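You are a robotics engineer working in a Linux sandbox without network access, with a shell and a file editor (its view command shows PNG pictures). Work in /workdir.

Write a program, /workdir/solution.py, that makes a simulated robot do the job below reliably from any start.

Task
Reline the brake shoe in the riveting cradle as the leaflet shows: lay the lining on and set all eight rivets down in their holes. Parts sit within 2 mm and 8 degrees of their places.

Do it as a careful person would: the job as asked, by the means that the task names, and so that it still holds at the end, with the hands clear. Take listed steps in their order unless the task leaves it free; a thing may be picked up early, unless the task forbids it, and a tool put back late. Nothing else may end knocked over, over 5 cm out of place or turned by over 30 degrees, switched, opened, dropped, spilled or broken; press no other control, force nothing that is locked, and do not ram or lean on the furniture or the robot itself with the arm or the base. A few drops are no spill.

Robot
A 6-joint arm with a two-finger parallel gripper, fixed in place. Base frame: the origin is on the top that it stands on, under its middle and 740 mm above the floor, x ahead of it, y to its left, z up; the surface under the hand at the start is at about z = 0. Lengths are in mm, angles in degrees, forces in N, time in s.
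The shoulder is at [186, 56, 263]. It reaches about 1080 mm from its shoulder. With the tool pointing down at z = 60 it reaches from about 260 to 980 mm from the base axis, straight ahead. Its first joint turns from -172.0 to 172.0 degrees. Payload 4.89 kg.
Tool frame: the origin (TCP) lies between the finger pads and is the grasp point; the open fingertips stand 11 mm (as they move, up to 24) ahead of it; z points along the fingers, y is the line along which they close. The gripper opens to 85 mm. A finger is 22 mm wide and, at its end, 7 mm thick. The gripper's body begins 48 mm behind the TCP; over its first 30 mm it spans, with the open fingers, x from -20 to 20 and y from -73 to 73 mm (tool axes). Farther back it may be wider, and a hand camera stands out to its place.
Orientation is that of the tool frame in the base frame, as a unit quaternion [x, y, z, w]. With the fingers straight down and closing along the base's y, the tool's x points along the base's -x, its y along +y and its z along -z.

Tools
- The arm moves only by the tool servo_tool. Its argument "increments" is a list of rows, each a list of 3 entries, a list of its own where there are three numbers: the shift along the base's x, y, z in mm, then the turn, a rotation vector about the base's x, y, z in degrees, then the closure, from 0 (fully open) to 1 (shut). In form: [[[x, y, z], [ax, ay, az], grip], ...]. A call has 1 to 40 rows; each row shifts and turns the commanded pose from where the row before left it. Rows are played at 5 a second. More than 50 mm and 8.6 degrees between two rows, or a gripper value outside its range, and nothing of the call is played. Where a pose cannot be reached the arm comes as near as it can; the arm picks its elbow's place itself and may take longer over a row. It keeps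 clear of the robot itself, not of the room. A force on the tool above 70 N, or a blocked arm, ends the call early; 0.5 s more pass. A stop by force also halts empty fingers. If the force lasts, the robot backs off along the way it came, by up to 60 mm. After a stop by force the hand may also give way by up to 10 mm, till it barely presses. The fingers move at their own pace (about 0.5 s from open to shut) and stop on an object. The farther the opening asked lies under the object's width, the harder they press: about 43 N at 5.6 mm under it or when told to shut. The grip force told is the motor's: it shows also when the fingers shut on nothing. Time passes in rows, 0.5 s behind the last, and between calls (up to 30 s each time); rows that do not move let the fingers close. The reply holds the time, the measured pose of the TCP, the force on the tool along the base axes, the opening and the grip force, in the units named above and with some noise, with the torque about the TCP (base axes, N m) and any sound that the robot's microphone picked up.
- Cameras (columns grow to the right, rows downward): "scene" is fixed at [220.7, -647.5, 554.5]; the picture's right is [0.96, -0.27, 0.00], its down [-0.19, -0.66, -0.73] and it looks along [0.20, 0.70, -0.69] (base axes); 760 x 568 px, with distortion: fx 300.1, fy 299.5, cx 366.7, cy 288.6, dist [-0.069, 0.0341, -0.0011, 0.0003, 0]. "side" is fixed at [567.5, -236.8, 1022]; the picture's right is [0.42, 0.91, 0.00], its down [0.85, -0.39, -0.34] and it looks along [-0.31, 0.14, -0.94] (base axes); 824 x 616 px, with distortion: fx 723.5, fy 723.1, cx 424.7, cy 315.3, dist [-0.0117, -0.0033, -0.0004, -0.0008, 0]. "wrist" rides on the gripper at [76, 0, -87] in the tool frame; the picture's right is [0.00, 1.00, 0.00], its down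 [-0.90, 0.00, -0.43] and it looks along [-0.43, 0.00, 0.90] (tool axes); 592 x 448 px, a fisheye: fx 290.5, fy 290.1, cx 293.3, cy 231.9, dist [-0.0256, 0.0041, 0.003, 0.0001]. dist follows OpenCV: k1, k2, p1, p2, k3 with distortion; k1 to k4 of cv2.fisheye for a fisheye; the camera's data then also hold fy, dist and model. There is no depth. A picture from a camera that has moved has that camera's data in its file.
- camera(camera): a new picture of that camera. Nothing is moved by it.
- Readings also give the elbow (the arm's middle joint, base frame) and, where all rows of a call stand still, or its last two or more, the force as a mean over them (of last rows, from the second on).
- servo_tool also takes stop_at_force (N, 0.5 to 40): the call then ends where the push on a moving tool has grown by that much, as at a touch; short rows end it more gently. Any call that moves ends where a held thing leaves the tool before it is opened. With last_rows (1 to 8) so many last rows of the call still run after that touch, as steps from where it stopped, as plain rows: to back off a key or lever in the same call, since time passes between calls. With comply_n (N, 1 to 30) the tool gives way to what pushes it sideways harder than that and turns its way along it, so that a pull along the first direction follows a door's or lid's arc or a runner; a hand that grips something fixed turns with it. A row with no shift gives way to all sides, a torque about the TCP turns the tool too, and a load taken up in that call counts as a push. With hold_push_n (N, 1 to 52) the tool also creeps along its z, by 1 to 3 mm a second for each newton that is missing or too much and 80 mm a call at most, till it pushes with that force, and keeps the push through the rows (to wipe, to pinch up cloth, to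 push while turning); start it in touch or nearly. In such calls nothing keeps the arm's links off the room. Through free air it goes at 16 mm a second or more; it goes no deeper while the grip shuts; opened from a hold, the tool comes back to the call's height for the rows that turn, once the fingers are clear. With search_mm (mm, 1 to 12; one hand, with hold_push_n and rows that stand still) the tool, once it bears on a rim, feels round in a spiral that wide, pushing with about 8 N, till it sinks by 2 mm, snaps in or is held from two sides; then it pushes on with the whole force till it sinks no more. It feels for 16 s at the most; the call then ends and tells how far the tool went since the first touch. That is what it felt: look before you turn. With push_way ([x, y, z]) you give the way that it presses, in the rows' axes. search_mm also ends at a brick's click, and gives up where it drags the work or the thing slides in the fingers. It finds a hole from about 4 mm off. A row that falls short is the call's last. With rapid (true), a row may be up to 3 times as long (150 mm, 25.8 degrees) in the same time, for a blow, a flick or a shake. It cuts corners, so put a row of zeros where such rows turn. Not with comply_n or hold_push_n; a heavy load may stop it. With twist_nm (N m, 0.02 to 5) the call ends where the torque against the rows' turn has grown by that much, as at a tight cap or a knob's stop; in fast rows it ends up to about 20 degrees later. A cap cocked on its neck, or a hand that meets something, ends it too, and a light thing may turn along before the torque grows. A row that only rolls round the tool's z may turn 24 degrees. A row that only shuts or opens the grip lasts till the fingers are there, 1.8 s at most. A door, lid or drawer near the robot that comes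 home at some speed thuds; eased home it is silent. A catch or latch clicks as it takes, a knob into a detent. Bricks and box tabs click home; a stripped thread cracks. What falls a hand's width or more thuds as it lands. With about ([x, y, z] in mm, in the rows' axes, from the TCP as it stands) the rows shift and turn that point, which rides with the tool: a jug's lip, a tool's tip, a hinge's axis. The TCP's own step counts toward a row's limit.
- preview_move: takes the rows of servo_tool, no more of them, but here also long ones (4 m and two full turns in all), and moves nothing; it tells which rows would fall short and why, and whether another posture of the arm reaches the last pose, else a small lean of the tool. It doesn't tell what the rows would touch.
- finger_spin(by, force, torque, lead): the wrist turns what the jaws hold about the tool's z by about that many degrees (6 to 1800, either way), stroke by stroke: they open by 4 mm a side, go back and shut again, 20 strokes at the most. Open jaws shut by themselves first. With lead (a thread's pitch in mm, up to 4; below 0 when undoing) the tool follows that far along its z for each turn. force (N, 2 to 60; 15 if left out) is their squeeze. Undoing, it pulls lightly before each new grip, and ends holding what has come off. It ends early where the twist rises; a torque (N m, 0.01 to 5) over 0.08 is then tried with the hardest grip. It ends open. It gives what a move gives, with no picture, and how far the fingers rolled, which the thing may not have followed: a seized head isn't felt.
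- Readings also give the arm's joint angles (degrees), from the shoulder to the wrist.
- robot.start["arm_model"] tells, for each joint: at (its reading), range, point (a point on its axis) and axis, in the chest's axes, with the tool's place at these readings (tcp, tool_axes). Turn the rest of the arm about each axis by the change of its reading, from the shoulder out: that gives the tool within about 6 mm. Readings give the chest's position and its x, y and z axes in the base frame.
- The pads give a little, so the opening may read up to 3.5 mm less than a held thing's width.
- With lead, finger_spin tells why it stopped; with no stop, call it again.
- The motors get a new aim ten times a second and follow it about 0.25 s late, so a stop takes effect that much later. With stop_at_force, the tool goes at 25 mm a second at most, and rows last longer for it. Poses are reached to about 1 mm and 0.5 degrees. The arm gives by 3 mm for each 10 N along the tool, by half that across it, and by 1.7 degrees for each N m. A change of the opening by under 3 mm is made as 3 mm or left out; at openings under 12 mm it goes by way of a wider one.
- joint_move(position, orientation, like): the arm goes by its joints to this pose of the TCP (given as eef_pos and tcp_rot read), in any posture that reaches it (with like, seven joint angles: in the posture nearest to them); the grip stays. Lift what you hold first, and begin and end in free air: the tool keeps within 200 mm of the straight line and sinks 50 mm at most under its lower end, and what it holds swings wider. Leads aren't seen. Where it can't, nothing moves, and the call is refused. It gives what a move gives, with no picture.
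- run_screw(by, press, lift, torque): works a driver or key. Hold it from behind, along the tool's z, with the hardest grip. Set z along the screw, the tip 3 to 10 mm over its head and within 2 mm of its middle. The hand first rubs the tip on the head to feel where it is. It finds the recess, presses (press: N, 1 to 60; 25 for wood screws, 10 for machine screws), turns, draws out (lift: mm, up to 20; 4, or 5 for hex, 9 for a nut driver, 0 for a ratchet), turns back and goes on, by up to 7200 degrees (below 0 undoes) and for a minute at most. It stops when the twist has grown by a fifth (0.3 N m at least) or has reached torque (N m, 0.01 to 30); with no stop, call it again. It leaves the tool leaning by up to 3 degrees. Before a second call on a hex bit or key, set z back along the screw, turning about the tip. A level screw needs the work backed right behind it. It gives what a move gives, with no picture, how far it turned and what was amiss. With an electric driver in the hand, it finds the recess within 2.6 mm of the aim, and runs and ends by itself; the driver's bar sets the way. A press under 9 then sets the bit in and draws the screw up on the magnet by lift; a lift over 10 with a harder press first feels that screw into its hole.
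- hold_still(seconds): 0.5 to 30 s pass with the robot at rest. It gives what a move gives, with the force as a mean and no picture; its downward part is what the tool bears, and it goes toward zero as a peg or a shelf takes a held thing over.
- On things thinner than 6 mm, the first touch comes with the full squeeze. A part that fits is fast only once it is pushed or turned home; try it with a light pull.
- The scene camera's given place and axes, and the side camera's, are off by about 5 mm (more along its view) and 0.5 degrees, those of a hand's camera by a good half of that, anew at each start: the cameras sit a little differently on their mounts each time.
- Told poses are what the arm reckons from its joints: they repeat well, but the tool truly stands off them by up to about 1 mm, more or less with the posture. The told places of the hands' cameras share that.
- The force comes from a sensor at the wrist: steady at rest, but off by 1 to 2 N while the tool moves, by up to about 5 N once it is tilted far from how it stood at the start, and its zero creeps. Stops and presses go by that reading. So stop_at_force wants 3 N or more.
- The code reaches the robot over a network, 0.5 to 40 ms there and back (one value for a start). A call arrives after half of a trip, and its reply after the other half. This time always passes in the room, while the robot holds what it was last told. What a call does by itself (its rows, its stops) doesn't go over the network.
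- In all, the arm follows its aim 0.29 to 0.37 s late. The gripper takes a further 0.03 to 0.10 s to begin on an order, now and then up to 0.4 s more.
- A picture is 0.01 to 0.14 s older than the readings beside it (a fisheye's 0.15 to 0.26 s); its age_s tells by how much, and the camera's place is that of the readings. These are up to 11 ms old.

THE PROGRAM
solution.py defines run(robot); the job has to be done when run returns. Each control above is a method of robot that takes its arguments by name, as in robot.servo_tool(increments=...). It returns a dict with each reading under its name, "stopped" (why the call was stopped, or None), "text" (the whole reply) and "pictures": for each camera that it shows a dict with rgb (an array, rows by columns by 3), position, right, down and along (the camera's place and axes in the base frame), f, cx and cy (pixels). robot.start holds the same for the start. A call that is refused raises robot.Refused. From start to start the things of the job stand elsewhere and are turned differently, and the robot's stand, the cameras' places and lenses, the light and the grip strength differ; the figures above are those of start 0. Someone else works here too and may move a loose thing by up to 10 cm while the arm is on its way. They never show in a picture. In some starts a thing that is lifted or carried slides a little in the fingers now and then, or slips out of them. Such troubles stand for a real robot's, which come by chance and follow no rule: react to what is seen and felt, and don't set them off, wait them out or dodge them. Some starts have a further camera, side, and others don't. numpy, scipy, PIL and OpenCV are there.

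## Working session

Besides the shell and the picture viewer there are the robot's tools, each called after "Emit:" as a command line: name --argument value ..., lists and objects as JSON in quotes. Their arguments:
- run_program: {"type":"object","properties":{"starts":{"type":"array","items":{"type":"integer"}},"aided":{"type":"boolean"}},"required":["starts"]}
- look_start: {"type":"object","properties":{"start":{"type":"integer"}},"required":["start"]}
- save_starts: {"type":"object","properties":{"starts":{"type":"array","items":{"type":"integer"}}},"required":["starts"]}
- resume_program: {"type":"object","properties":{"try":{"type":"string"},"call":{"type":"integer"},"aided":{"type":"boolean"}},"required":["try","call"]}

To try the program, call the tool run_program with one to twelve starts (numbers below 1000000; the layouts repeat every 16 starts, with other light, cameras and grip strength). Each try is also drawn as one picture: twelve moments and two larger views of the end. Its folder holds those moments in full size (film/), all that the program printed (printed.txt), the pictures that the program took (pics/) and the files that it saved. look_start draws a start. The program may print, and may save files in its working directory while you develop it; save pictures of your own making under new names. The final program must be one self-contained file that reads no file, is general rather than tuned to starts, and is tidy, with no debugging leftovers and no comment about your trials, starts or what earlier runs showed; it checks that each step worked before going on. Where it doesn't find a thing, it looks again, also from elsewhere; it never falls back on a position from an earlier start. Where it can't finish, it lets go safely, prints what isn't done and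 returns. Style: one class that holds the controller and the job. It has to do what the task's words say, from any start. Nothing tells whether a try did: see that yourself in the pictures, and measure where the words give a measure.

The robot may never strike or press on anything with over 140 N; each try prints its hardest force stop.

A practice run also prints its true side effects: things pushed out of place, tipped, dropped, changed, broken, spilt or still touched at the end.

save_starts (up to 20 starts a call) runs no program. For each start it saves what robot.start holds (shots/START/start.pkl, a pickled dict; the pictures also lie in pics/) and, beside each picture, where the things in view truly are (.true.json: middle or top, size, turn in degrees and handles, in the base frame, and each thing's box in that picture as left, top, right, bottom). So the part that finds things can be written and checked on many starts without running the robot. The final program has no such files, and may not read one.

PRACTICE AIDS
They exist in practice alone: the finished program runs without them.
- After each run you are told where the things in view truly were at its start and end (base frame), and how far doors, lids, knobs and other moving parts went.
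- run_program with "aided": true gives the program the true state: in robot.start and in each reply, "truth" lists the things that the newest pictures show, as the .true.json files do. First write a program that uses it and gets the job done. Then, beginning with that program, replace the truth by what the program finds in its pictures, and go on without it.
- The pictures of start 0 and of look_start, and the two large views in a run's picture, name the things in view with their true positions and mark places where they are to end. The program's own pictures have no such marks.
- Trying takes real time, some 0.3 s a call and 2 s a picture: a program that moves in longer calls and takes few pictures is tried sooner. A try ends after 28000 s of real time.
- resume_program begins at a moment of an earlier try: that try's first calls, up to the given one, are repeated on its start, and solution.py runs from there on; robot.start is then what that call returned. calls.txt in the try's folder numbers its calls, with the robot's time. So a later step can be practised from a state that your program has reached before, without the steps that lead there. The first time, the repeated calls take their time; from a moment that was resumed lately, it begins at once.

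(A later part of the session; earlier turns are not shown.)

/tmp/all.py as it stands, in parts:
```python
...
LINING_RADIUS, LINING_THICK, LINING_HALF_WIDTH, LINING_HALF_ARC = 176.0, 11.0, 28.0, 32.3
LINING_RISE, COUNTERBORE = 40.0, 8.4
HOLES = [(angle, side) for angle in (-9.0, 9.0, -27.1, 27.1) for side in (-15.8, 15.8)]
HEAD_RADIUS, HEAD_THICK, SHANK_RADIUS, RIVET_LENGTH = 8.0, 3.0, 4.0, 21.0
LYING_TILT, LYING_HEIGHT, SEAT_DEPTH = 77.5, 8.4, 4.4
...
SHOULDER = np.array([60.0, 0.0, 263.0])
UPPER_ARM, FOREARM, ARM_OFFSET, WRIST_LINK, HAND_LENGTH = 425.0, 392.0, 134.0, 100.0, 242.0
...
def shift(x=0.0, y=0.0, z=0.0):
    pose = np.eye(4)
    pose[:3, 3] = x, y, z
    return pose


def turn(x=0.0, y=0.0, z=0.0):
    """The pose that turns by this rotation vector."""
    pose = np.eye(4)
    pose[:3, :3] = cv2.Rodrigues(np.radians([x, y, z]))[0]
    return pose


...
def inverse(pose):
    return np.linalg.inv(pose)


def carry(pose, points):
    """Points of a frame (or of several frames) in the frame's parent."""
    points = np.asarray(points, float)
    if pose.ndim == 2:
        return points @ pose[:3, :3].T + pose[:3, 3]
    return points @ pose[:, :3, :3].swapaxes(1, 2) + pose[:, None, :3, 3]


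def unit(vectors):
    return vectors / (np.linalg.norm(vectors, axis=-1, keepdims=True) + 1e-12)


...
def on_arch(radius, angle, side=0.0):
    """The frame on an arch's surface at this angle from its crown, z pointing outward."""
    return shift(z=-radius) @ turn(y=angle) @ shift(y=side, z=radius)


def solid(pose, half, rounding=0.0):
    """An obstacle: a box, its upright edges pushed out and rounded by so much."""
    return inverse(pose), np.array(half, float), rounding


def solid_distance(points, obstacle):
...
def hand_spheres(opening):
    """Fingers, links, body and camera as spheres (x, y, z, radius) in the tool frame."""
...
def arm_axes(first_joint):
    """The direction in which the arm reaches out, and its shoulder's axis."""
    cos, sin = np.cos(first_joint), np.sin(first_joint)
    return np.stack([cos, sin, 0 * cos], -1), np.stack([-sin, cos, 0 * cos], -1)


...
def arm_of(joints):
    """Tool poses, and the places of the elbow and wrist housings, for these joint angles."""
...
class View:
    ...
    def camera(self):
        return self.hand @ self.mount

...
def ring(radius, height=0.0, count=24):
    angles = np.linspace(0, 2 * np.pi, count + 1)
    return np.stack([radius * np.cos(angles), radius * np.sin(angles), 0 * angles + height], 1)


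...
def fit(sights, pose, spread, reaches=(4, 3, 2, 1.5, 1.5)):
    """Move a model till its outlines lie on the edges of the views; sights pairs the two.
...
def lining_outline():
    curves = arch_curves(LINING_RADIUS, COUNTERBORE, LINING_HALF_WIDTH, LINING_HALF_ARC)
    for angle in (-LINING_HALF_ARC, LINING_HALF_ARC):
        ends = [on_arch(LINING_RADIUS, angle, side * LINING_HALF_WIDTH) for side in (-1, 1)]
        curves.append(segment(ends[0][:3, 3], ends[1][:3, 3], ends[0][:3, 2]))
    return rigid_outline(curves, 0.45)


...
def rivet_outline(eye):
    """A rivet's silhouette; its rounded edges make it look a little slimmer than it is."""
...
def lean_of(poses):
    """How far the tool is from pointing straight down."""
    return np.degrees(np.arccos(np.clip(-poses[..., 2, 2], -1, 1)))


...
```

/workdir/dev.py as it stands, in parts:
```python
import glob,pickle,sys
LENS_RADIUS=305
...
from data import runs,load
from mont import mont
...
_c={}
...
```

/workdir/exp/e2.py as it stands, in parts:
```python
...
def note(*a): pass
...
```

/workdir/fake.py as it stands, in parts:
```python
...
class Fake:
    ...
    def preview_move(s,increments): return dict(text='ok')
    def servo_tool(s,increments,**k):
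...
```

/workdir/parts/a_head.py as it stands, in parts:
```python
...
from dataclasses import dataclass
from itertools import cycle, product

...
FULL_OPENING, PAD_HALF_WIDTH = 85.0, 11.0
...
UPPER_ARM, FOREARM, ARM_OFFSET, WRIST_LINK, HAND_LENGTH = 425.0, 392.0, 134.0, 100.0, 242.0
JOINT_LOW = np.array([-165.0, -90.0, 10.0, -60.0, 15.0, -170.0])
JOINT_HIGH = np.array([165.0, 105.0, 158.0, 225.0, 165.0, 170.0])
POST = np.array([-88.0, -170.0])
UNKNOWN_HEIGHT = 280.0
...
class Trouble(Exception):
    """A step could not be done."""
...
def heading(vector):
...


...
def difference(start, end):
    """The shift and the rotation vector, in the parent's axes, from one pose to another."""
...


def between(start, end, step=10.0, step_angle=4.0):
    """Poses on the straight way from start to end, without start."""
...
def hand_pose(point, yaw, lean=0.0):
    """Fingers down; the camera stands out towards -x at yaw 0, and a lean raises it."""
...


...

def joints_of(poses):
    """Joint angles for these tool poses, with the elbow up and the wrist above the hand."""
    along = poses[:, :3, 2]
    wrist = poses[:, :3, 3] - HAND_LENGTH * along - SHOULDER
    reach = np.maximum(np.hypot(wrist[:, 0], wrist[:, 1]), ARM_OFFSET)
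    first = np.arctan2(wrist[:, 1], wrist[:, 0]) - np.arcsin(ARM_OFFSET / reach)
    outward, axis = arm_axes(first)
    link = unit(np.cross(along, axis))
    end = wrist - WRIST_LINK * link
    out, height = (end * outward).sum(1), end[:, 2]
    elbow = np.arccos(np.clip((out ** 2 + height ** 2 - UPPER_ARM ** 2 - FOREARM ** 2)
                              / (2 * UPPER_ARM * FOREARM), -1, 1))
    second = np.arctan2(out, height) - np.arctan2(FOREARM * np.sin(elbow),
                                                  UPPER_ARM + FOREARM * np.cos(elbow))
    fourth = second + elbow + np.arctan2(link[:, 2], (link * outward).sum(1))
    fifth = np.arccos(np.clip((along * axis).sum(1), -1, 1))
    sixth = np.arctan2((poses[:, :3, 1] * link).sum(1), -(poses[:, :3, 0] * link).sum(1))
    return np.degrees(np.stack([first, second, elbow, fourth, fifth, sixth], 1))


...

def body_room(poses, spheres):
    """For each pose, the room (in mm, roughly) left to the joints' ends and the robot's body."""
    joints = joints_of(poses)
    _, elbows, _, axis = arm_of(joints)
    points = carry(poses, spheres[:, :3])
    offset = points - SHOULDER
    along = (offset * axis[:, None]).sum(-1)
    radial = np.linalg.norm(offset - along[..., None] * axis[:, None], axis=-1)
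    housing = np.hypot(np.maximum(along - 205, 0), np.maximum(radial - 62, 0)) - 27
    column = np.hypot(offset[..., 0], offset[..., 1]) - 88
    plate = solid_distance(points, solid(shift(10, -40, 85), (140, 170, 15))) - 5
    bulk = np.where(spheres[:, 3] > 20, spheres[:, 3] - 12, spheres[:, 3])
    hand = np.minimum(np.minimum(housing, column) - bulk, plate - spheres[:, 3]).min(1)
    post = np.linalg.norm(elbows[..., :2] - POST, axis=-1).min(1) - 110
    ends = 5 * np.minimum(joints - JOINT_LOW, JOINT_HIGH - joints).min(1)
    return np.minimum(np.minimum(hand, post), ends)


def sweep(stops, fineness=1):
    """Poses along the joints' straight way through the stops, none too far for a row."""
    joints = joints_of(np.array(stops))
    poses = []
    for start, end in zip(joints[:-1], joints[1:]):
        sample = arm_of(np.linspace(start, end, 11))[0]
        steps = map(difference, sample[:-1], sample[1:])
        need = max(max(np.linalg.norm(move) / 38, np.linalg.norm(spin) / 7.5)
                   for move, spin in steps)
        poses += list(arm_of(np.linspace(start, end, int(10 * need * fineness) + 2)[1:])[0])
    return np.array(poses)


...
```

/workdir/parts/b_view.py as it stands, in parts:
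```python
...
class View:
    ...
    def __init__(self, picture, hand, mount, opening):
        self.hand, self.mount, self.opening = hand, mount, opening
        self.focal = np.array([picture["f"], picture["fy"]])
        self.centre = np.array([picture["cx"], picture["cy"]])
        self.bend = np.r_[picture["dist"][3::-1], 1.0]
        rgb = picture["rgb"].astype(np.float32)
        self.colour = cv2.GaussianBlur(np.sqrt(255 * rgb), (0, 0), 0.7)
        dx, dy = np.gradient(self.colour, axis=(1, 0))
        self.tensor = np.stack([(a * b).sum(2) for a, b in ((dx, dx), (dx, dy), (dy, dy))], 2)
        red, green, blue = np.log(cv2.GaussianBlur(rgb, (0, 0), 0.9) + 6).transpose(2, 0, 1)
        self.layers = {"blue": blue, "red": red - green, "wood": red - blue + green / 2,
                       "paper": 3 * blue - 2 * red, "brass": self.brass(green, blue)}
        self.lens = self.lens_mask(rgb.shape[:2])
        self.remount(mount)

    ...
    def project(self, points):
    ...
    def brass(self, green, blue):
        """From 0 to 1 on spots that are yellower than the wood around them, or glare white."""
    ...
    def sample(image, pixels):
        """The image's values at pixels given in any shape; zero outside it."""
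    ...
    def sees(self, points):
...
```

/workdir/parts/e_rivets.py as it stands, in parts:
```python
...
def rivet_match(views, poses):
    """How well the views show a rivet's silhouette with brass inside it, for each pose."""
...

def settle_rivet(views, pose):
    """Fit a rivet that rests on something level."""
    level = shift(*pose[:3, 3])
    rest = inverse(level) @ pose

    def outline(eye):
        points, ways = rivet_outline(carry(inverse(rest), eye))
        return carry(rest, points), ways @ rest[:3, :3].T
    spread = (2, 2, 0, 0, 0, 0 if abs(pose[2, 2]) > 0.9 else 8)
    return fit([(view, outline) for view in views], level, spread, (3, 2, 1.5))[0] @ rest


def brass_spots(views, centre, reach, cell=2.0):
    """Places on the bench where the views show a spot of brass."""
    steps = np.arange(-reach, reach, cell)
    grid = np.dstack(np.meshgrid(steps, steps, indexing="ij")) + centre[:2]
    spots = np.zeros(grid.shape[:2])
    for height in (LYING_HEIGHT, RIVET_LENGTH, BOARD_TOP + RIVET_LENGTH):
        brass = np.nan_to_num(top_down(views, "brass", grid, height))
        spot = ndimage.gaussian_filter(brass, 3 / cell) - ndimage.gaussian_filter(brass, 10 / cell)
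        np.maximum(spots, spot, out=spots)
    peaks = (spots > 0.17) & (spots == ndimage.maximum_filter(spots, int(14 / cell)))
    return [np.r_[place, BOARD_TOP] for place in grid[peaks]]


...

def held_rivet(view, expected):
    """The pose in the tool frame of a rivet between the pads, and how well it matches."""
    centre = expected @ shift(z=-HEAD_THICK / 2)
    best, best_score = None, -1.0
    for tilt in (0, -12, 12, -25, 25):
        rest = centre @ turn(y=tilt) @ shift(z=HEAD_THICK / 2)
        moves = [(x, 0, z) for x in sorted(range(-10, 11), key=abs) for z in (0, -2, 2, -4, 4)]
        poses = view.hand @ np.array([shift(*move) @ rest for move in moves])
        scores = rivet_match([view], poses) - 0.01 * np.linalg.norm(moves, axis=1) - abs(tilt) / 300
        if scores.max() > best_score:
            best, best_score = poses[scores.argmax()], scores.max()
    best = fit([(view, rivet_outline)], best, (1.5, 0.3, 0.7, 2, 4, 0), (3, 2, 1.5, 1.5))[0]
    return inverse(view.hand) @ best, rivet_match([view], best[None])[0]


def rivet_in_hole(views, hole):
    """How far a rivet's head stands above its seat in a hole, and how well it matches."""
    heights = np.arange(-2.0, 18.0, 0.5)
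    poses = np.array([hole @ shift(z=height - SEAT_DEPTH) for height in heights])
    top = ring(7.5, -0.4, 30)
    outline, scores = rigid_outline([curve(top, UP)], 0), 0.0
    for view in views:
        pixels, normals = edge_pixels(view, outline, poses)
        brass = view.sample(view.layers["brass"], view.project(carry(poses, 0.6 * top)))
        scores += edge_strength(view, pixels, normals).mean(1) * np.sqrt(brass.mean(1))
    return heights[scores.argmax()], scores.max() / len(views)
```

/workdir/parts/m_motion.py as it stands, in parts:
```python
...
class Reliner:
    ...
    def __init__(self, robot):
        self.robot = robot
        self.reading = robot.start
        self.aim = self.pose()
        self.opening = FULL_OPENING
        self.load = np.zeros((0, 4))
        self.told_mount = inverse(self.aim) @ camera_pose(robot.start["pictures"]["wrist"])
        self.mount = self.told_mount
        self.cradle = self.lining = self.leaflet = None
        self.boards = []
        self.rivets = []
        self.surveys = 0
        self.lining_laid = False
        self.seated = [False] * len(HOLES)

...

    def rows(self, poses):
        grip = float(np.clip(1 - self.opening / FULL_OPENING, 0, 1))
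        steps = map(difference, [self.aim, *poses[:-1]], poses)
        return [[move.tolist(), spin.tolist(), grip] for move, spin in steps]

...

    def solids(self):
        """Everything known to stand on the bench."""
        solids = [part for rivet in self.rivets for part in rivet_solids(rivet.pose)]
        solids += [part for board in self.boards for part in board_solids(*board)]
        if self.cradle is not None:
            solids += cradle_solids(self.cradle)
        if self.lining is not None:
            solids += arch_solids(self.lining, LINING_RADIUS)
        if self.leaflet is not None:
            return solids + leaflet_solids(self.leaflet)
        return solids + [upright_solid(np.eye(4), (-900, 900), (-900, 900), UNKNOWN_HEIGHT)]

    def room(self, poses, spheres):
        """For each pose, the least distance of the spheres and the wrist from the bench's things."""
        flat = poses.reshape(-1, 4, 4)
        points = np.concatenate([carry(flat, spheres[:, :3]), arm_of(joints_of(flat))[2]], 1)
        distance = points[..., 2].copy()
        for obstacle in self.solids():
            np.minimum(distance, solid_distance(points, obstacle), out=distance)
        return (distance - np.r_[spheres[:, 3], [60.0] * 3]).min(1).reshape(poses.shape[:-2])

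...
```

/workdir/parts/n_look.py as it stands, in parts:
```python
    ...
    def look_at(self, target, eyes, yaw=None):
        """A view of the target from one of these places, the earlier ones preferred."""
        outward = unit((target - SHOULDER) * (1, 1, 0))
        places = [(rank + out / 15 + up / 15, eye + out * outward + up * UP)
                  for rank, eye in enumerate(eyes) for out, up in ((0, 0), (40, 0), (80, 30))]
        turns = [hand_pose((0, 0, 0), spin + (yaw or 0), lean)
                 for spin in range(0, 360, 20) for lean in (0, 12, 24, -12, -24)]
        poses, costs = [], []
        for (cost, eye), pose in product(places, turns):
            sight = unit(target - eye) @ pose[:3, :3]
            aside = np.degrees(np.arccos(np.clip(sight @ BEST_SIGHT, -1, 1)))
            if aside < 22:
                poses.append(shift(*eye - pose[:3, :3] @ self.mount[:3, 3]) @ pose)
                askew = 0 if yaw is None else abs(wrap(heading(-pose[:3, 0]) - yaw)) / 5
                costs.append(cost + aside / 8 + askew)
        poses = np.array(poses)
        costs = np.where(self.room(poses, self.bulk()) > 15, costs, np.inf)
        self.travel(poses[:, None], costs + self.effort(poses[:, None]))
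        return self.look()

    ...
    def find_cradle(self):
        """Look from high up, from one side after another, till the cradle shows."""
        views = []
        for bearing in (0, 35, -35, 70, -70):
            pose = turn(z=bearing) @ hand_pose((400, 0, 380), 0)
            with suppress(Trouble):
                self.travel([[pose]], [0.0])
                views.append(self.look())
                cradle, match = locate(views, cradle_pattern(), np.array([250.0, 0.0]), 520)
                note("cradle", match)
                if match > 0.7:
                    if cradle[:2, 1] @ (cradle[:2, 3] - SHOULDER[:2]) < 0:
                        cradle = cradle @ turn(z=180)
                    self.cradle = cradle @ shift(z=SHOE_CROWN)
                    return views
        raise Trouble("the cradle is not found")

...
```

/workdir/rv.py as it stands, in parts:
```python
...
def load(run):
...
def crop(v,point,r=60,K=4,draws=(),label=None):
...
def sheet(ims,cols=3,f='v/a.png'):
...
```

```bash
cd /workdir && cat > t2.py <<'EOF'
from fake import *
import re,collections
log=pickle.load(open('runs/014_start16/log.pkl','rb'))
def jf(poses):
    along = poses[:, :3, 2]
    wrist = poses[:, :3, 3] - HAND_LENGTH * along - SHOULDER
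    reach = np.maximum(np.hypot(wrist[:, 0], wrist[:, 1]), ARM_OFFSET)
    first = np.arctan2(wrist[:, 1], wrist[:, 0]) - np.arcsin(ARM_OFFSET / reach)
    outward, axis = arm_axes(first)
    link = -unit(np.cross(along, axis))
    end = wrist - WRIST_LINK * link
    out, height = (end * outward).sum(1), end[:, 2]
    elbow = np.arccos(np.clip((out ** 2 + height ** 2 - UPPER_ARM ** 2 - FOREARM ** 2)/ (2 * UPPER_ARM * FOREARM), -1, 1))
    second = np.arctan2(out, height) - np.arctan2(FOREARM * np.sin(elbow), UPPER_ARM + FOREARM * np.cos(elbow))
    fourth = second + elbow + np.arctan2(link[:, 2], (link * outward).sum(1))
    fourth=(fourth+np.pi*.5)%(2*np.pi)-np.pi*.5
    fifth = -np.arccos(np.clip((along * axis).sum(1), -1, 1))
    sixth = np.arctan2((poses[:, :3, 1] * link).sum(1), -(poses[:, :3, 0] * link).sum(1))
    return np.degrees(np.stack([first, second, elbow, fourth, fifth, sixth], 1))
C=collections.Counter(); D=[]
for way,t in log:
    m=re.search(r'\(row (\d+): ([^;]*);',t)
    if not m: C[t[:30]]+=1; continue
    k=int(m[1])-1; C[(m[2][:30],k>2)]+=1
    if k>3: D.append((way[k-1],way[k],m[2]))
if __name__=='__main__':
  print(C)
  for a,b,w in D[:45]:
    j=jf(a[None])[0]; wr=a[:3,3]-242*a[:3,2]-SHOULDER; o,ax=arm_axes(np.radians(j[:1]))
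    print(a[:3,3].round(),'lean %.0f'%lean_of(a),j.round(),'wrist out %.0f h %.0f'%(wr@o[0],wr[2]),w[:25])
EOF
python3 t2.py
```

```text
Counter({("the arm would meet the robot's", True): 448, ('joint 6 at its end (1 is at th', True): 2})
[183.   2.  68.] lean 23 [ -18.   19.  147.  -18. -113.  -16.] wrist out 132 h 27 the arm would meet the ro
[179.   9.  21.] lean 22 [ -26.   34.  144.  -15. -108.  -55.] wrist out 156 h -17 the arm would meet the ro
[283. -16.  40.] lean 8 [-50.  18. 147. -10. -84. -21.] wrist out 136 h 17 the arm would meet the ro
[191. 123.  68.] lean 4 [ -3.  16. 145. -23. -91. 113.] wrist out 143 h 46 the arm would meet the ro
[250.   5.  51.] lean 1 [-45.  17. 147. -16. -89. -11.] wrist out 132 h 30 the arm would meet the ro
[264. -13.  52.] lean 7 [-42.  14. 147. -12. -92.  85.] wrist out 132 h 29 the arm would meet the ro
[328.   4.  58.] lean 22 [-32.  10. 147.  -1. -87. -91.] wrist out 134 h 19 the arm would meet the ro
[300. 124. 158.] lean 25 [-31.  -7. 145. -33. -67. -36.] wrist out 110 h 116 the arm would meet the ro
[218. -59.  52.] lean 6 [-61.  18. 147. -17. -96.  26.] wrist out 136 h 30 the arm would meet the ro
[263. 105. 129.] lean 12 [-26.  -0. 145. -33. -78.   0.] wrist out 127 h 102 the arm would meet the ro
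[ 217. -145.   66.] lean 7 [-91.  12. 147. -17. -84.  55.] wrist out 128 h 43 the arm would meet the ro
[215. -75. 156.] lean 11 [-65.   4. 138. -47. -96. -62.] wrist out 170 h 131 the arm would meet the ro
[232.  53.  40.] lean 3 [-25.  20. 147. -13. -93.  23.] wrist out 133 h 18 the arm would meet the ro
[278. -41.  56.] lean 18 [-75.  22. 148. -19. -74.  50.] wrist out 130 h 24 the arm would meet the ro
[235. -44.  47.] lean 2 [-59.  18. 147. -16. -92. -84.] wrist out 133 h 26 the arm would meet the ro
[176.  51.  55.] lean 19 [  -6.   22.  146.  -19. -107.  -13.] wrist out 140 h 21 the arm would meet the ro
[231.  23.  62.] lean 3 [ -37.   14.  148.  -19.  -93. -100.] wrist out 125 h 41 the arm would meet the ro
[231. -60.  36.] lean 22 [-82.  34. 143. -24. -84.  45.] wrist out 167 h -2 the arm would meet the ro
[223.  71.  66.] lean 14 [ -39.   20.  147.  -25.  -85. -115.] wrist out 136 h 38 the arm would meet the ro
[ 253. -126.   59.] lean 15 [ -91.   18.  147.  -17.  -75. -128.] wrist out 131 h 30 the arm would meet the ro
[201. 126. 158.] lean 5 [ -3.  -9. 144. -40. -90. -47.] wrist out 113 h 136 the arm would meet the ro
[ 299. -107.   62.] lean 19 [-61.  10. 147.  -5. -85.  -2.] wrist out 133 h 27 the arm would meet the ro
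[279. -68.  40.] lean 10 [-66.  19. 147. -11. -81.  19.] wrist out 136 h 15 the arm would meet the ro
[224. -31.  91.] lean 27 [ -21.   10.  147.  -14. -116.  -44.] wrist out 129 h 44 the arm would meet the ro
[184.  51.  30.] lean 28 [ -12.   39.  136.  -29. -104.  -70.] wrist out 208 h -19 the arm would meet the ro
[185.  76.  50.] lean 21 [  -0.   30.  139.  -28. -104. -134.] wrist out 191 h 13 the arm would meet the ro
[266. -17.  44.] lean 11 [-37.  16. 147.  -8. -95.  77.] wrist out 135 h 19 the arm would meet the ro
[183.  21.  63.] lean 22 [ -27.   26.  143.  -28. -104.  -76.] wrist out 168 h 25 the arm would meet the ro
[ 210. -119.   68.] lean 1 [ -84.   13.  147.  -20.  -89. -105.] wrist out 131 h 47 the arm would meet the ro
[202.  40.  28.] lean 14 [ -43.   30.  147.  -17.  -92. -130.] wrist out 137 h -1 the arm would meet the ro
[191.  47.  27.] lean 15 [-37.  31. 147. -17. -94. -42.] wrist out 136 h -3 the arm would meet the ro
[283. 195.  68.] lean 26 [   0.   10.  147.   -1.  -76. -144.] wrist out 134 h 22 the arm would meet the ro
[201. -96.  38.] lean 8 [ -71.   22.  145.  -15.  -98. -121.] wrist out 146 h 15 the arm would meet the ro
[203.  57.  53.] lean 19 [  -2.   25.  141.  -22. -108.  -90.] wrist out 173 h 18 the arm would meet the ro
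[217. -28.  24.] lean 25 [ -23.   27.  146.   -2. -114.  -37.] wrist out 139 h -19 the arm would meet the ro
[ 213. -143.   23.] lean 21 [-90.  37. 133. -30. -85. -65.] wrist out 227 h -14 the arm would meet the ro
[202. -92.  37.] lean 26 [-74.  38. 133. -34. -96.  23.] wrist out 232 h -8 the arm would meet the ro
[ 278. -150.   43.] lean 17 [ -75.   16.  146.   -3.  -81. -143.] wrist out 139 h 11 the arm would meet the ro
[225.  87.  66.] lean 1 [ -18.   14.  147.  -20.  -90. -140.] wrist out 132 h 45 the arm would meet the ro
[200. 125. 118.] lean 2 [  -4.    0.  146.  -32.  -90. -111.] wrist out 122 h 97 the arm would meet the ro
[305. -89.  48.] lean 27 [ -41.   14.  147.    6. -100.   -7.] wrist out 141 h 0 the arm would meet the ro
[227.  98.  39.] lean 7 [ -6.  18. 147. -10. -95. -37.] wrist out 134 h 16 the arm would meet the ro
[197. 116.  52.] lean 4 [ -9.  18. 147. -19. -90. 114.] wrist out 134 h 31 the arm would meet the ro
[ 206. -145.   38.] lean 2 [ -85.   23.  142.  -17.  -90. -130.] wrist out 165 h 17 the arm would meet the ro
[280. -82.  49.] lean 21 [ -86.   25.  148.  -16.  -71. -143.] wrist out 131 h 12 the arm would meet the ro
```

```bash
cd /workdir && cat > t3.py <<'EOF'
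from t2 import *
A=np.array([d[0] for d in D]); B=np.array([d[1] for d in D])
def terms(poses,j):
    spheres=hand_spheres(28)
    _, elbows, wrists, axis = arm_of(j)
    points = carry(poses, spheres[:, :3])
    offset = points - SHOULDER
    along = (offset * axis[:, None]).sum(-1)
    radial = np.linalg.norm(offset - along[..., None] * axis[:, None], axis=-1)
    housing = np.hypot(np.maximum(along - 205, 0), np.maximum(radial - 62, 0)) - 27
    column = np.hypot(offset[..., 0], offset[..., 1]) - 88
    plate = solid_distance(points, solid(shift(10, -40, 85), (140, 170, 15))) - 5
    bulk = np.where(spheres[:, 3] > 20, spheres[:, 3] - 12, spheres[:, 3])
    return np.stack([(housing-bulk).min(1),(column-bulk).min(1),(plate-spheres[:,3]).min(1)],1),(housing-bulk).argmin(1)
j=jf(B); T,am=terms(B,j)
m=T.min(1); print(np.percentile(m,[0,2,10,25,50,75,90,98,100]))
for k in range(3): print(k,(T.argmin(1)==k).sum(),np.percentile(m[T.argmin(1)==k],[0,10,50,90,100]) if (T.argmin(1)==k).any() else '')
for i in np.argsort(-m)[:14]: print(B[i,:3,3].round(),j[i].round(),T[i],am[i],D[i][2][:10])
print()
for i in np.argsort(m)[:8]: print(B[i,:3,3].round(),j[i].round(),T[i],am[i])
EOF
python3 t3.py
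```

```text
[-47.  -32.1 -17.  -10.7  -6.2  -2.3   1.6   9.5  15.8]
0 335 [-47.  -18.6  -5.4   1.5  15.8]
1 16 [-16.9 -13.7  -6.9   7.5   7.9]
2 99 [-21.8 -12.5  -8.7  -0.3   5.6]
[237. -72. 162.] [-66.  -6. 141. -43. -90.  14.] [15.8 39.9 69.9] 60 the arm wo
[226. -24. 160.] [-55.   3. 139. -49. -93.  -8.] [15.2 45.5 58.1] 60 the arm wo
[223. -16. 144.] [-49.   3. 141. -44. -95.  -3.] [15.1 38.3 46.7] 60 the arm wo
[263.  57. 168.] [-40.   1. 140. -49. -80.  -4.] [13.4 62.5 95. ] 60 the arm wo
[212. -70. 149.] [-75.   6. 140. -48. -91.  13.] [12.2 29.8 41.2] 21 the arm wo
[237. -64. 124.] [-66.   1. 144. -35. -90. -29.] [11.9 57.  59.1] 61 the arm wo
[249.  18. 125.] [-42.   1. 144. -35. -89.  19.] [11.4 35.  63. ] 61 the arm wo
[ 215. -119.  148.] [-86.  -3. 143. -41. -87. -16.] [10.4 56.4 43.2] 61 the arm wo
[218. -20. 154.] [-62.  15. 138. -54. -91. -13.] [ 9.8 38.2 47.6] 49 the arm wo
[212. 143.  97.] [-20.  15. 145. -33. -78.  -1.] [ 9.5 52.1 29.6] 62 the arm wo
[226.  99. 163.] [-15.  -8. 142. -43. -89.  -1.] [ 9.3 47.4 67.5] 60 the arm wo
[258.   7. 155.] [-44.  -7. 143. -40. -88.   6.] [ 9.3 45.7 86.4] 61 the arm wo
[245. -13. 158.] [-49.  -5. 142. -43. -91. -19.] [ 8.6 57.3 77.2] 50 the arm wo
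[208. -58.  67.] [ -36.   17.  145.  -14. -113.   58.] [12.8  7.9  8.5] 59 the arm wo

[247. 131. 165.] [ -22.   -5.  142.  -44.  -76. -154.] [-47.   55.8  80. ] 58
[211.  93. 123.] [ -27.   11.  143.  -42.  -86. -139.] [-45.3  27.3  28.4] 58
[265.  18. 146.] [ -44.   -6.  144.  -38.  -85. -142.] [-43.   42.2  83.9] 58
[200. 118. 150.] [  -6.   -5.  143.  -41.  -90. -136.] [-42.4  26.8  32.4] 58
[ 289. -117.  135.] [ -82.   -2.  145.  -31.  -72. -164.] [-42.   50.9  84.6] 58
[235.  66. 104.] [ -45.   11.  147.  -34.  -81. -137.] [-40.4  28.   39.9] 58
[217.  46. 102.] [ -44.   18.  143.  -39.  -88. -140.] [-38.4  19.1  31.8] 58
[246. -40. 109.] [ -64.    3.  146.  -32.  -86. -143.] [-36.4  31.5  48.5] 58
```

```bash
cd /workdir && cat > solution.py <<'EOF'
import numpy as np
def run(robot):
    out=open('notes.txt','w')
    print(robot.start['text'].replace('\n',' ; '),file=out)
    print([t for t in robot.start.get('truth',[]) if abs(t['centre'][1]+229)<30],file=out)
    r=robot.servo_tool(increments=[[[0,0,0],[0,0,0],1.0]]*4)
    print(r['text'].replace('\n',' ; '),file=out)
    r=robot.camera(camera='wrist')
    print([t for t in r.get('truth',[]) if abs(t['centre'][1]+229)<30],file=out)
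EOF
```

```text
(no output)
```

Emit:
resume_program --try "011_start16" --call 106 --aided true

```text
start 16: the program ran to its end; ended at 131 s after 2 calls; force stops 0; side effects: rivet is still touched; picture: runs/015_start16/film.png
truly, at the start (base frame, mm): new brake lining middle [286.0, 213.0, 32.0], turned -98.0 degrees; brass rivet middle [225.0, -30.0, 10.0], turned -107.0 degrees; brass rivet middle [396.0, -188.0, 10.0], turned 53.0 degrees; brass rivet middle [281.0, -229.0, 22.0], turned -98.0 degrees; brass rivet middle [348.0, -305.0, 22.0], turned -90.0 degrees; brass rivet middle [167.0, -301.0, 10.0], turned -59.0 degrees; brass rivet middle [348.0, -351.0, 22.0], turned -90.0 degrees; brass rivet middle [252.0, -377.0, 22.0], turned -80.0 degrees; brass rivet middle [427.0, -420.0, 22.0], turned 135.0 degrees; relining leaflet middle [571.0, -56.0, 133.0], turned -92.0 degrees; riveting cradle middle [310.0, -75.0, 49.0], turned -90.0 degrees; rivet board middle [343.0, -328.0, 10.0], turned -90.0 degrees
truly, at the end (base frame, mm): new brake lining middle [310.0, -75.0, 89.0], turned 90.0 degrees; brass rivet middle [225.0, -30.0, 10.0], turned -107.0 degrees; brass rivet middle [326.0, -49.0, 92.0], turned 56.0 degrees; brass rivet middle [283.0, -227.0, 22.0], turned -93.0 degrees; brass rivet middle [348.0, -305.0, 22.0], turned -90.0 degrees; brass rivet middle [167.0, -301.0, 10.0], turned -59.0 degrees; brass rivet middle [294.0, -49.0, 92.0], turned -101.0 degrees; brass rivet middle [276.0, -396.0, 22.0], turned -79.0 degrees; brass rivet middle [427.0, -420.0, 22.0], turned 135.0 degrees; rivet board middle [343.0, -328.0, 10.0], turned -90.0 degrees; riveting cradle middle [310.0, -75.0, 49.0],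 turned -90.0 degrees; relining leaflet middle [571.0, -56.0, 133.0], turned -92.0 degrees; pad kit board middle [230.0, -367.0, -289.0], turned -90.0 degrees; lining board middle [306.0, 210.0, 6.0], turned -98.0 degrees
```

```bash
cd /workdir; cat $(ls -d runs/* | tail -1)/notes.txt | cut -c1-700
```

```text
time_s: 128.5 ; eef_pos: [281.9, -228.6, 55.1] ; tcp_rot: [0.502, 0.865, 0.0, 0.0] ; force: [-0.5, 0.1, 0.4] ; moment: [-0.02, -0.08, 0.01] ; opening: 28.1 ; grip_force: 0.1 ; joint angles: [-70.7, 12.8, 0.0, 153.2, 166.0, 90.0, -10.5] ; elbow: [97.9, -87.1, 677.1] ; joints allow a turn about the tool's z of: [180.0, -160.0] ; chest position: [0.1, -0.0, 262.9] ; chest axes: [[1.0, 0.0, 0.0], [0.0, 1.0, 0.0], [0.0, 0.0, 1.0]]
[{'name': 'brass rivet', 'centre': [281.0, -229.0, 22.0], 'size': [16.0, 16.0, 21.0], 'yaw': -98.0, 'tilt': 0, 'foot_top_z': [12.0, 33.0]}]
time_s: 130.6 ; eef_pos: [281.7, -229.4, 57.0] ; tcp_rot: [0.502, 0.865, -0.002, 0.001] ; force: [-1.2, -1.4, 6.5] ; mean force: [-0.89, -0.9, 5.39] ; moment: [-0.09, 0.03, 0.01] ; opening: 0.0 ; grip_force: 32.5 ; joint angles: [-70.7, 12.3, 0.0, 153.2, 165.7, 90.1, -10.5] ; elbow: [97.0, -83.1, 677.8] ; joints allow a turn about the tool's z of: [180.0, -160.0] ; chest position: [0.1, -0.0, 262.9] ; chest axes: [[1.0, 0.0, 0.0001], [0.0, 1.0, -0.0001], [-0.0001, 0.0001, 1.0]]
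[{'name': 'brass rivet', 'centre': [283.0, -227.0, 22.0], 'size': [16.0, 16.0, 21.0], 'yaw': -93.0, 'tilt': 7, 'foot_top_z': [11.0, 34.0]}]
```

```bash
cd /workdir && python3 - <<'EOF'
import pickle,glob,re,collections
C=collections.Counter()
def walk(x,d=0):
    if isinstance(x,dict):
        if 'text' in x and 'time_s' in x:
            for l in x['text'].split('\n'):
                k=re.sub(r'[-\d.]+','N',l)
                if not re.match(r'(time_s|eef_pos|tcp_rot|force|moment|opening|grip_force|joint angles|elbow|chest|mean force|joints allow)',k): C[k[:300]]+=1
    elif isinstance(x,(list,tuple)) and d<3:
        for y in x: walk(y,d+1)
for f in glob.glob('runs/00[1-9]*/log.pkl'): walk(pickle.load(open(f,'rb')))
for k,v in C.most_common(12): print(v,k)
EOF
grep -v "every row is in reach" runs/012_start16/replies.txt | sed 's/.*chest axes: [^;]*//' | sed 's/[-0-9.]\+/N/g' | sort | uniq -c | cut -c1-300; grep -h "^GO" runs/00[23]*/printed.txt | awk '{print}' | grep -v None | head -5 | cut -c1-400
```

```text
2 out of reach, approached as far as the arm can: row N (row N: the arm would meet the robot's body; short by N mm and N degrees)
    113 
      3 ; stopped in row N: the force on the tool changed by as much as was asked; the commanded pose now lies on the row's line, as far along as the tool got
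     42 cN camera N  {'camera': 'wrist'} | taken
```

```bash
cd /workdir && cp -r parts parts_v1 && python3 - <<'EOF'
def sub(f,a,b,n=1):
    s=open(f).read(); assert s.count(a)>=1,(f,a); open(f,'w').write(s.replace(a,b) if n==0 else s.replace(a,b,n))
def cut(f,a,b,new):
    s=open(f).read(); i=s.index(a); j=s.index(b,i) if b else len(s); open(f,'w').write(s[:i]+new+s[j:])
A='parts/a_head.py'
sub(A,'-60.0, 15.0, -170.0]','-60.0, -165.0, -170.0]')
sub(A,'POST = np','WRIST_FLIP = np.array([[-40.0, -8.0, 128.0, 120.0, 90.0], [-40.0, 8.0, 120.0, -52.0, -90.0]])\nPOST = np')
sub(A,'from itertools import cycle, product','from functools import cache, partial\nfrom itertools import cycle, pairwise, product')
sub(A,'''def joints_of(poses):
    """Joint angles for these tool poses, with the elbow up and the wrist above the hand."""''','''def joints_of(poses, flipped):
    """Joint angles for these tool poses; a flipped wrist lets the hand come nearer the robot."""
    side = -1 if flipped else 1''')
sub(A,'link = unit(np.cross(along, axis))','link = side * unit(np.cross(along, axis))')
sub(A,'''    fifth = np.arccos(''','''    fourth = (fourth + np.pi / 2) % (2 * np.pi) - np.pi / 2
    fifth = side * np.arccos(''')
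cut(A,'def body_room','    points = carry(poses, spheres','''def body_room(joints, spheres):
    """For each posture, the room (in mm, roughly) left to the joints' ends and the robot's body."""
    poses, elbows, _, axis = arm_of(joints)
''')
cut(A,'def sweep',None,'''def sweep(start, end, fineness=1):
    """Postures on the joints' straight way from start to end, none too far for a row."""
    steps = [difference(*pair) for pair in pairwise(arm_of(np.linspace(start, end, 11))[0])]
    need = max(max(np.linalg.norm(move) / 38, np.linalg.norm(spin) / 7.2) for move, spin in steps)
    return np.linspace(start, end, int(10 * need * fineness) + 2)[1:]


def perches(joints):
    """A posture itself, and postures above it through which the arm can leave or approach it."""
    pose, flipped = arm_of(joints[None])[0][0], joints[4] < 0
    way = unit(pose[:2, 3] - SHOULDER[:2])
    raised = [shift(*out * way, up) @ pose for up, out in ((45, 0), (90, 0), (90, 30))]
    upright = [hand_pose((*(SHOULDER[:2] + reach * way), height), 0.0) for height, reach in (
        (110, 330), (170, 300), (210, 330), (260, 330), (200, 380), (330, 350), (380, 420))]
    postures = joints_of(np.array(raised + upright), flipped)
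    postures[len(raised):, 5] = joints[5]
    return [tuple(posture) for posture in (joints, *postures)]
''')
M='parts/m_motion.py'
sub(M,'''        self.load = np.zeros((0, 4))
''','''        self.held = None
''')
sub(M,'self.cradle = self.lining = self.leaflet = None','self.cradle = self.lining = self.leaflet = self.depot = None')
sub(M,'''        self.surveys = 0
''','''        self.doubts = []
        self.surveys = 0
''')
cut(M,'    def rows(self','    def solids(self)','''    def flipped(self):
        return self.reading["joint angles"][5] < 0

    def joints(self):
        return joints_of(self.aim[None], self.flipped())[0]

    def rows(self, poses):
        grip = float(np.clip(1 - self.opening / FULL_OPENING, 0, 1))
        steps = map(difference, [self.aim, *poses[:-1]], poses)
        return [[move.tolist(), spin.tolist(), grip] for move, spin in steps]

    def play(self, poses, rest=1, **guard):
        """Run through the poses, a row each. Tell whether a touch ended a guarded move."""
        poses = list(poses) + [poses[-1]] * rest
        for first in range(0, len(poses), 40):
            part = poses[first:first + 40]
            try:
                self.reading = self.robot.servo_tool(increments=self.rows(part), **guard)
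            except self.robot.Refused as refusal:
                raise Trouble(f"a move was refused: {refusal}") from refusal
            move, spin = map(np.linalg.norm, difference(part[-1], self.pose()))
            stopped, astray = self.reading["stopped"], move > 6 or spin > 3
            short = "out of reach" in self.reading["text"]
            self.aim = self.pose() if stopped or astray or short else part[-1]
            if self.held and abs(self.reading["opening"] - self.held.width) > 4:
                self.doubts.append(self.aim[:3, 3])
                self.held = None
                raise Trouble("a part slipped out of the fingers")
            if stopped and guard:
                return True
            if stopped or astray or short and (spin > 1.2 or guard and move > 1.5):
                raise Trouble(stopped or "the arm fell short of its aim")
        return False

    def line(self, goal, step=15.0, **guard):
        return self.play(between(self.aim, goal, step, 6.0), **guard)

    def grip(self, opening):
        self.opening = opening
        self.play([self.aim], rest=3)
        return self.reading["opening"]

    def let_go(self, opening, way):
        self.held = None
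        self.grip(opening)
        self.line(shift(*way * 32) @ self.aim, 8)

''')
cut(M,'    def room(self',None,'''    def distance(self, points):
        """How far points are from the bench and its things."""
        distance = points[..., 2].copy()
        for obstacle in self.solids():
            np.minimum(distance, solid_distance(points, obstacle), out=distance)
        return distance

    def room(self, poses, spheres):
        """For each pose, the least distance of the spheres from the bench and its things."""
        points = carry(poses.reshape(-1, 4, 4), spheres[:, :3])
        return (self.distance(points) - spheres[:, 3]).min(1).reshape(poses.shape[:-2])

    def bulk(self):
        """The hand and what it holds, as spheres."""
        if self.held:
            return np.vstack([hand_spheres(self.held.width), self.held.spheres()])
        return np.vstack([hand_spheres(self.reading["opening"]), hand_spheres(self.opening)])

    def effort(self, ways):
        """A cost for each run of poses, with the wrist plain and flipped.

        Far from here, leaning or cramped costs more, and so does flipping with a part in the hand.
        """
        costs = []
        for flipped in (False, True):
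            joints = joints_of(ways.reshape(-1, 4, 4), flipped)
            body = body_room(joints, hand_spheres(30)).reshape(ways.shape[:2]).min(1)
            cost = (np.abs(joints[::ways.shape[1]] - self.joints()).max(1) / 30
                    + lean_of(ways[:, 0]) / 5 + np.maximum(15 - body, 0) / 4
                    + 3 * np.maximum(-body, 0) + (flipped != self.flipped()) * (10 if self.held else 2))
            costs.append(np.where(body > -8, cost, np.inf))
        return np.array(costs)

    def in_reach(self, poses):
        """Ask the robot whether it can run through these poses."""
        try:
            reply = self.robot.preview_move(increments=self.rows(poses))
        except self.robot.Refused:
            return False
        return "fall short" not in reply["text"]

    def route(self, goal, beyond=()):
        """Poses to a posture, and on through those beyond, clear of everything; or None."""
        start, spheres = self.joints(), self.bulk()

        def rooms(joints):
            poses, _, wrists, _ = arm_of(np.array(joints))
            room = min(self.room(poses, spheres).min(), self.distance(wrists).min() - 60)
            return np.array([room, body_room(np.array(joints), spheres).min()])

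        @cache
        def free(here, there):
            return (rooms(sweep(here, there, 3)) >= least).all()

        def length(stops):
            return np.linalg.norm(np.diff(arm_of(np.array(stops))[0][:, :3, 3], axis=0), axis=1).sum()

        least = np.minimum(rooms([start, goal]) - 2, (15.0, 0.0))
        if rooms([goal])[0] < 0:
            return None
        outs, backs = perches(start), perches(goal)
        paths = [[outs[0], out, back, backs[0], *map(tuple, beyond)] for out in outs for back in backs]
        for stops in sorted(paths, key=length):
            legs = [leg for leg in pairwise(stops) if leg[0] != leg[1]]
            if all(free(*leg) for leg in legs[::-1]):
                postures = [posture for leg in legs for posture in (*sweep(*leg), leg[1])]
                return arm_of(np.array(postures or [goal]))[0]
        return None

    def flip(self):
        """Turn the wrist over, above the bench."""
        stops = np.c_[WRIST_FLIP, [np.clip(self.joints()[5], -120, 120)] * 2]
        stops[:, 0] += heading(self.cradle[:3, 3] - SHOULDER)
        first, last = stops[::-1] if self.flipped() else stops
        poses = self.route(first, [last])
        if poses is None:
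            raise Trouble("there is no room to turn the wrist over")
        note("flip")
        self.play(poses)

    def travel(self, ways, costs=0.0):
        """Go to the start of the cheapest run of poses that the arm can do; give its number."""
        ways = np.array(ways)
        starts = np.array([joints_of(ways[:, 0], flipped) for flipped in (False, True)])
        costs = costs + np.zeros((2, len(ways)))
        for _ in range(14):
            totals = costs + self.effort(ways)
            choice = np.unravel_index(totals.argmin(), totals.shape)
            if not np.isfinite(totals[choice]):
                break
            if choice[0] != self.flipped():
                self.flip()
                continue
            poses = self.route(starts[choice])
            if poses is not None:
                few = poses[::-(len(poses) // 30 + 1)][::-1]
                if self.in_reach([*few, *ways[choice[1], 1:]]):
                    self.cost = totals[choice]
                    self.play(poses)
                    return choice[1]
            note("way refused", poses is None, starts[choice], totals[choice])
            costs[np.abs(starts - starts[choice]).max(2) < 20] += 1.5
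            costs[choice] = np.inf
        raise Trouble("the arm finds no free way")
''')
N='parts/n_look.py'
sub(N,'self.travel(poses[:, None], costs + self.effort(poses[:, None]))','self.travel(poses[:, None], costs)')
sub(N,'self.travel([[pose]], [0.0])','self.travel([[pose]], [[0.0], [np.inf]])')
EOF
python3 --version
```

```text
Python 3.13.15
```

```bash
cd /workdir && cat > ed.py <<'EOF'
def sub(f,a,b,n=1):
    f='/workdir/parts/'+f if '/' not in f else f
    s=open(f).read(); assert s.count(a)>=1,(f,a); open(f,'w').write(s.replace(a,b) if n==0 else s.replace(a,b,n))
def cut(f,a,b,new):
    f='/workdir/parts/'+f if '/' not in f else f
    s=open(f).read(); i=s.index(a); j=s.index(b,i) if b else len(s); open(f,'w').write(s[:i]+new+s[j:])
EOF
python3 - <<'EOF'
from ed import *
sub('b_view.py','''                       "paper": 3 * blue - 2 * red, "brass": self.brass(green, blue)}''','''                       "paper": 3 * blue - 2 * red, "green": green, "yellow": green - blue,
                       "brass": self.brass(green, blue)}''')
cut('e_rivets.py','def held_rivet',None,'''def held_rivet(view, expected):
    """The pose in the tool frame of a rivet between the pads, and how well it matches.

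    A view can't tell a slide along its line of sight, so only slides across that are tried.
    """
    head = carry(expected, (0, 0, -HEAD_THICK / 2))
    across = unit(np.cross((0, 1, 0), head - view.mount[:3, 3]) + (1, 0, 0))
    slides = sorted(np.arange(-10, 10.1, 0.5), key=abs)
    best, best_score = None, -1.0
    for tilt in (0, -6, 6, -12, 12, -20, 20, -30, 30):
        rest = shift(*head) @ turn(y=tilt) @ shift(*-head) @ expected
        poses = view.hand @ np.array([shift(*slide * across) @ rest for slide in slides])
        scores = rivet_match([view], poses) - np.abs(slides) / 100 - abs(tilt) / 300
        if scores.max() > best_score:
            best, best_score = poses[scores.argmax()], scores.max()
    axes = view.hand @ turn(y=-np.degrees(np.arcsin(across[2])))
    best = fit_rivet([view], best, axes, (1, 0.3, 0, 1.5, 3, 1.5))
    return inverse(view.hand) @ best, rivet_match([view], best[None])[0]


def hole_shows(view, hole):
    """What a slanting view shows in a hole: "seated", "empty" or "other"; None if it can't tell.

    A seated head lies below the lining's face, so that the hole's far wall shows beyond it.
    """
    eye = carry(inverse(hole), view.camera[:3, 3])
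    slant = np.hypot(*eye[:2]) / max(eye[2], 1)
    sunk = SEAT_DEPTH * slant
    zones = (ring(3.5, 0, 8) + (sunk / 2, 0, 0), ring((COUNTERBORE + HEAD_RADIUS - sunk) / 2)[10:15],
             ring(COUNTERBORE + 2.3))
    zones = [carry(hole @ turn(z=heading(eye)), zone) for zone in zones]
    if not 0.33 < slant < 1.3 or eye[2] > 260 or not view.sees(np.vstack(zones[:2])).all():
        return None
    zones[2] = zones[2][view.sees(zones[2])]
    yellow, green = ([view.sample(view.layers[layer], view.project(zone)) for zone in zones]
                     for layer in ("yellow", "green"))
    plain, glare = np.median(yellow[2]), max(np.median(green[2]) + 0.1, 5.4)
    head, wall = (np.mean((yellow[k] > plain + 0.3) & (green[k] > green[0].mean() - 0.45)
                          | (green[k] > glare)) for k in (0, 1))
    beside = np.mean(yellow[2] > plain + 0.3)
    hole_shows.last = slant, head, wall, beside
    if beside > 0.1:
        return "other"
    return "seated" if head > 0.85 and wall < 0.5 else "empty" if head < 0.6 else "other"
''')
cut('e_rivets.py','def settle_rivet','def brass_spots','''def fit_rivet(views, pose, axes, spread):
    """Fit a rivet that may be off by the spread along and about the axes of another frame."""
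    frame = axes.copy()
    frame[:3, 3] = carry(pose, (0, 0, -HEAD_THICK / 2))
    rest = inverse(frame) @ pose

    def outline(eye):
        points, ways = rivet_outline(carry(inverse(rest), eye))
        return carry(rest, points), ways @ rest[:3, :3].T
    return fit([(view, outline) for view in views], frame, spread, (3, 2, 1.5))[0] @ rest


def settle_rivet(views, pose):
    """Fit a rivet that rests on something level."""
    return fit_rivet(views, pose, np.eye(4), (2, 2, 0, 0, 0, 0 if abs(pose[2, 2]) > 0.9 else 8))


def rivet_anyhow(views, point):
    """The rivet whose bulk is at a point, whichever way it leans, and how well it matches."""
    moves, found = np.array(list(product((0, -2, 2, -4, 4), repeat=3))), []
    for slant in range(0, 181, 20):
        for yaw in np.linspace(0, 360, 1 + int(17 * np.sin(np.radians(slant))), endpoint=False):
            poses = np.tile(turn(z=yaw) @ turn(y=slant) @ shift(z=5), (len(moves), 1, 1))
            poses[:, :3, 3] += point + moves
            scores = rivet_match(views, poses)
            found.append((scores.max(), poses[scores.argmax()]))
    poses = [fit_rivet(views, pose, pose, (2, 2, 2, 10, 10, 0))
             for _, pose in sorted(found, key=lambda result: -result[0])[:6]]
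    return max(((pose, rivet_match(views, pose[None])[0]) for pose in poses),
               key=lambda result: result[1])


''')
EOF
cat > t_seat.py <<'EOF'
from rv import *
import sys,collections
C=collections.Counter()
for run in sys.argv[1:]:
    vs,k=load(run)
    for i,v in enumerate(vs):
        if not v.truth: continue
        l=[t for t in v.truth if t['name'].endswith('lining')]
        if not l or abs(l[0]['centre'][2]-89)>1: continue
        L,sup=fit([(v,lining_outline())],k['lining'],(1,1,1,.2,.2,.2))
        for h in range(8):
            hole=L@on_arch(LINING_RADIUS,*HOLES[h]); r=hole_shows(v,hole)
            if r is None: continue
            d=min([np.linalg.norm(carry(hole,(0,0,-15))-t['centre']) for t in v.truth if t['name'].endswith('rivet')]+[99])
            tr='seated' if d<2.5 else 'other' if d<22 else 'empty'
            C[tr,r]+=1
            if tr!=r: print(run,i,h,tr,r,np.array(hole_shows.last),'d %.0f dist %.0f'%(d,np.linalg.norm(v.camera[:3,3]-hole[:3,3])))
print(C)
EOF
python3 t_seat.py 012_start16
```

```text
012_start16 17 0 empty other [0.39 0.   0.8  0.16] d 41 dist 168
012_start16 18 0 empty other [0.44 0.   0.6  0.15] d 42 dist 169
012_start16 19 0 empty other [0.47 0.   0.6  0.15] d 44 dist 171
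012_start16 22 1 empty other [0.56 0.   0.8  0.12] d 31 dist 164
012_start16 28 3 empty other [0.56 0.   0.4  0.12] d 31 dist 165
012_start16 31 4 empty other [0.4  0.22 1.   0.35] d 40 dist 169
012_start16 32 4 empty other [0.43 0.   0.8  0.15] d 42 dist 169
012_start16 35 5 empty other [0.57 0.   0.6  0.14] d 32 dist 166
012_start16 36 5 empty other [0.53 0.   0.6  0.14] d 31 dist 164
012_start16 39 0 seated other [0.99 1.   1.   0.  ] d 1 dist 180
012_start16 39 1 seated other [0.98 1.   0.8  0.  ] d 1 dist 179
012_start16 40 1 seated other [0.95 1.   0.6  0.  ] d 1 dist 178
012_start16 40 6 empty other [0.59 0.   0.2  0.14] d 41 dist 165
012_start16 41 6 seated other [0.45 1.   0.6  0.  ] d 1 dist 175
Counter({('empty', 'empty'): 66, ('seated', 'seated'): 21, ('empty', 'other'): 10, ('seated', 'other'): 4, ('other', 'other'): 1})
```

```bash
cd /workdir && python3 - <<'EOF'
from rv import *
vs,k=load(12)
ims=[]
for i,h in ((39,0),(39,1),(40,1),(41,6),(20,0),(23,1),(26,2),(29,3),(33,4),(37,5),(41,2),(41,3)):
    v=vs[i]; L,sup=fit([(v,lining_outline())],k['lining'],(1,1,1,.2,.2,.2))
    hole=L@on_arch(LINING_RADIUS,*HOLES[h]); r=hole_shows(v,hole)
    eye = carry(inverse(hole), v.camera[:3, 3]); slant = np.hypot(*eye[:2]) / max(eye[2], 1); sunk=4.4*slant
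    F=hole@turn(z=heading(eye))
    ims.append(crop(v,hole[:3,3],22,7,[(v.project(carry(hole,ring(8.4))),(255,0,0)),(v.project(carry(hole,ring(8,-4.4))),(0,0,255)),(v.project(carry(F,ring((16.4-sunk)/2)[10:15])),(0,255,0))],f'{i} {h} {r} {slant:.2f}'))
sheet(ims,4)
EOF
```

```text
(no output)
```

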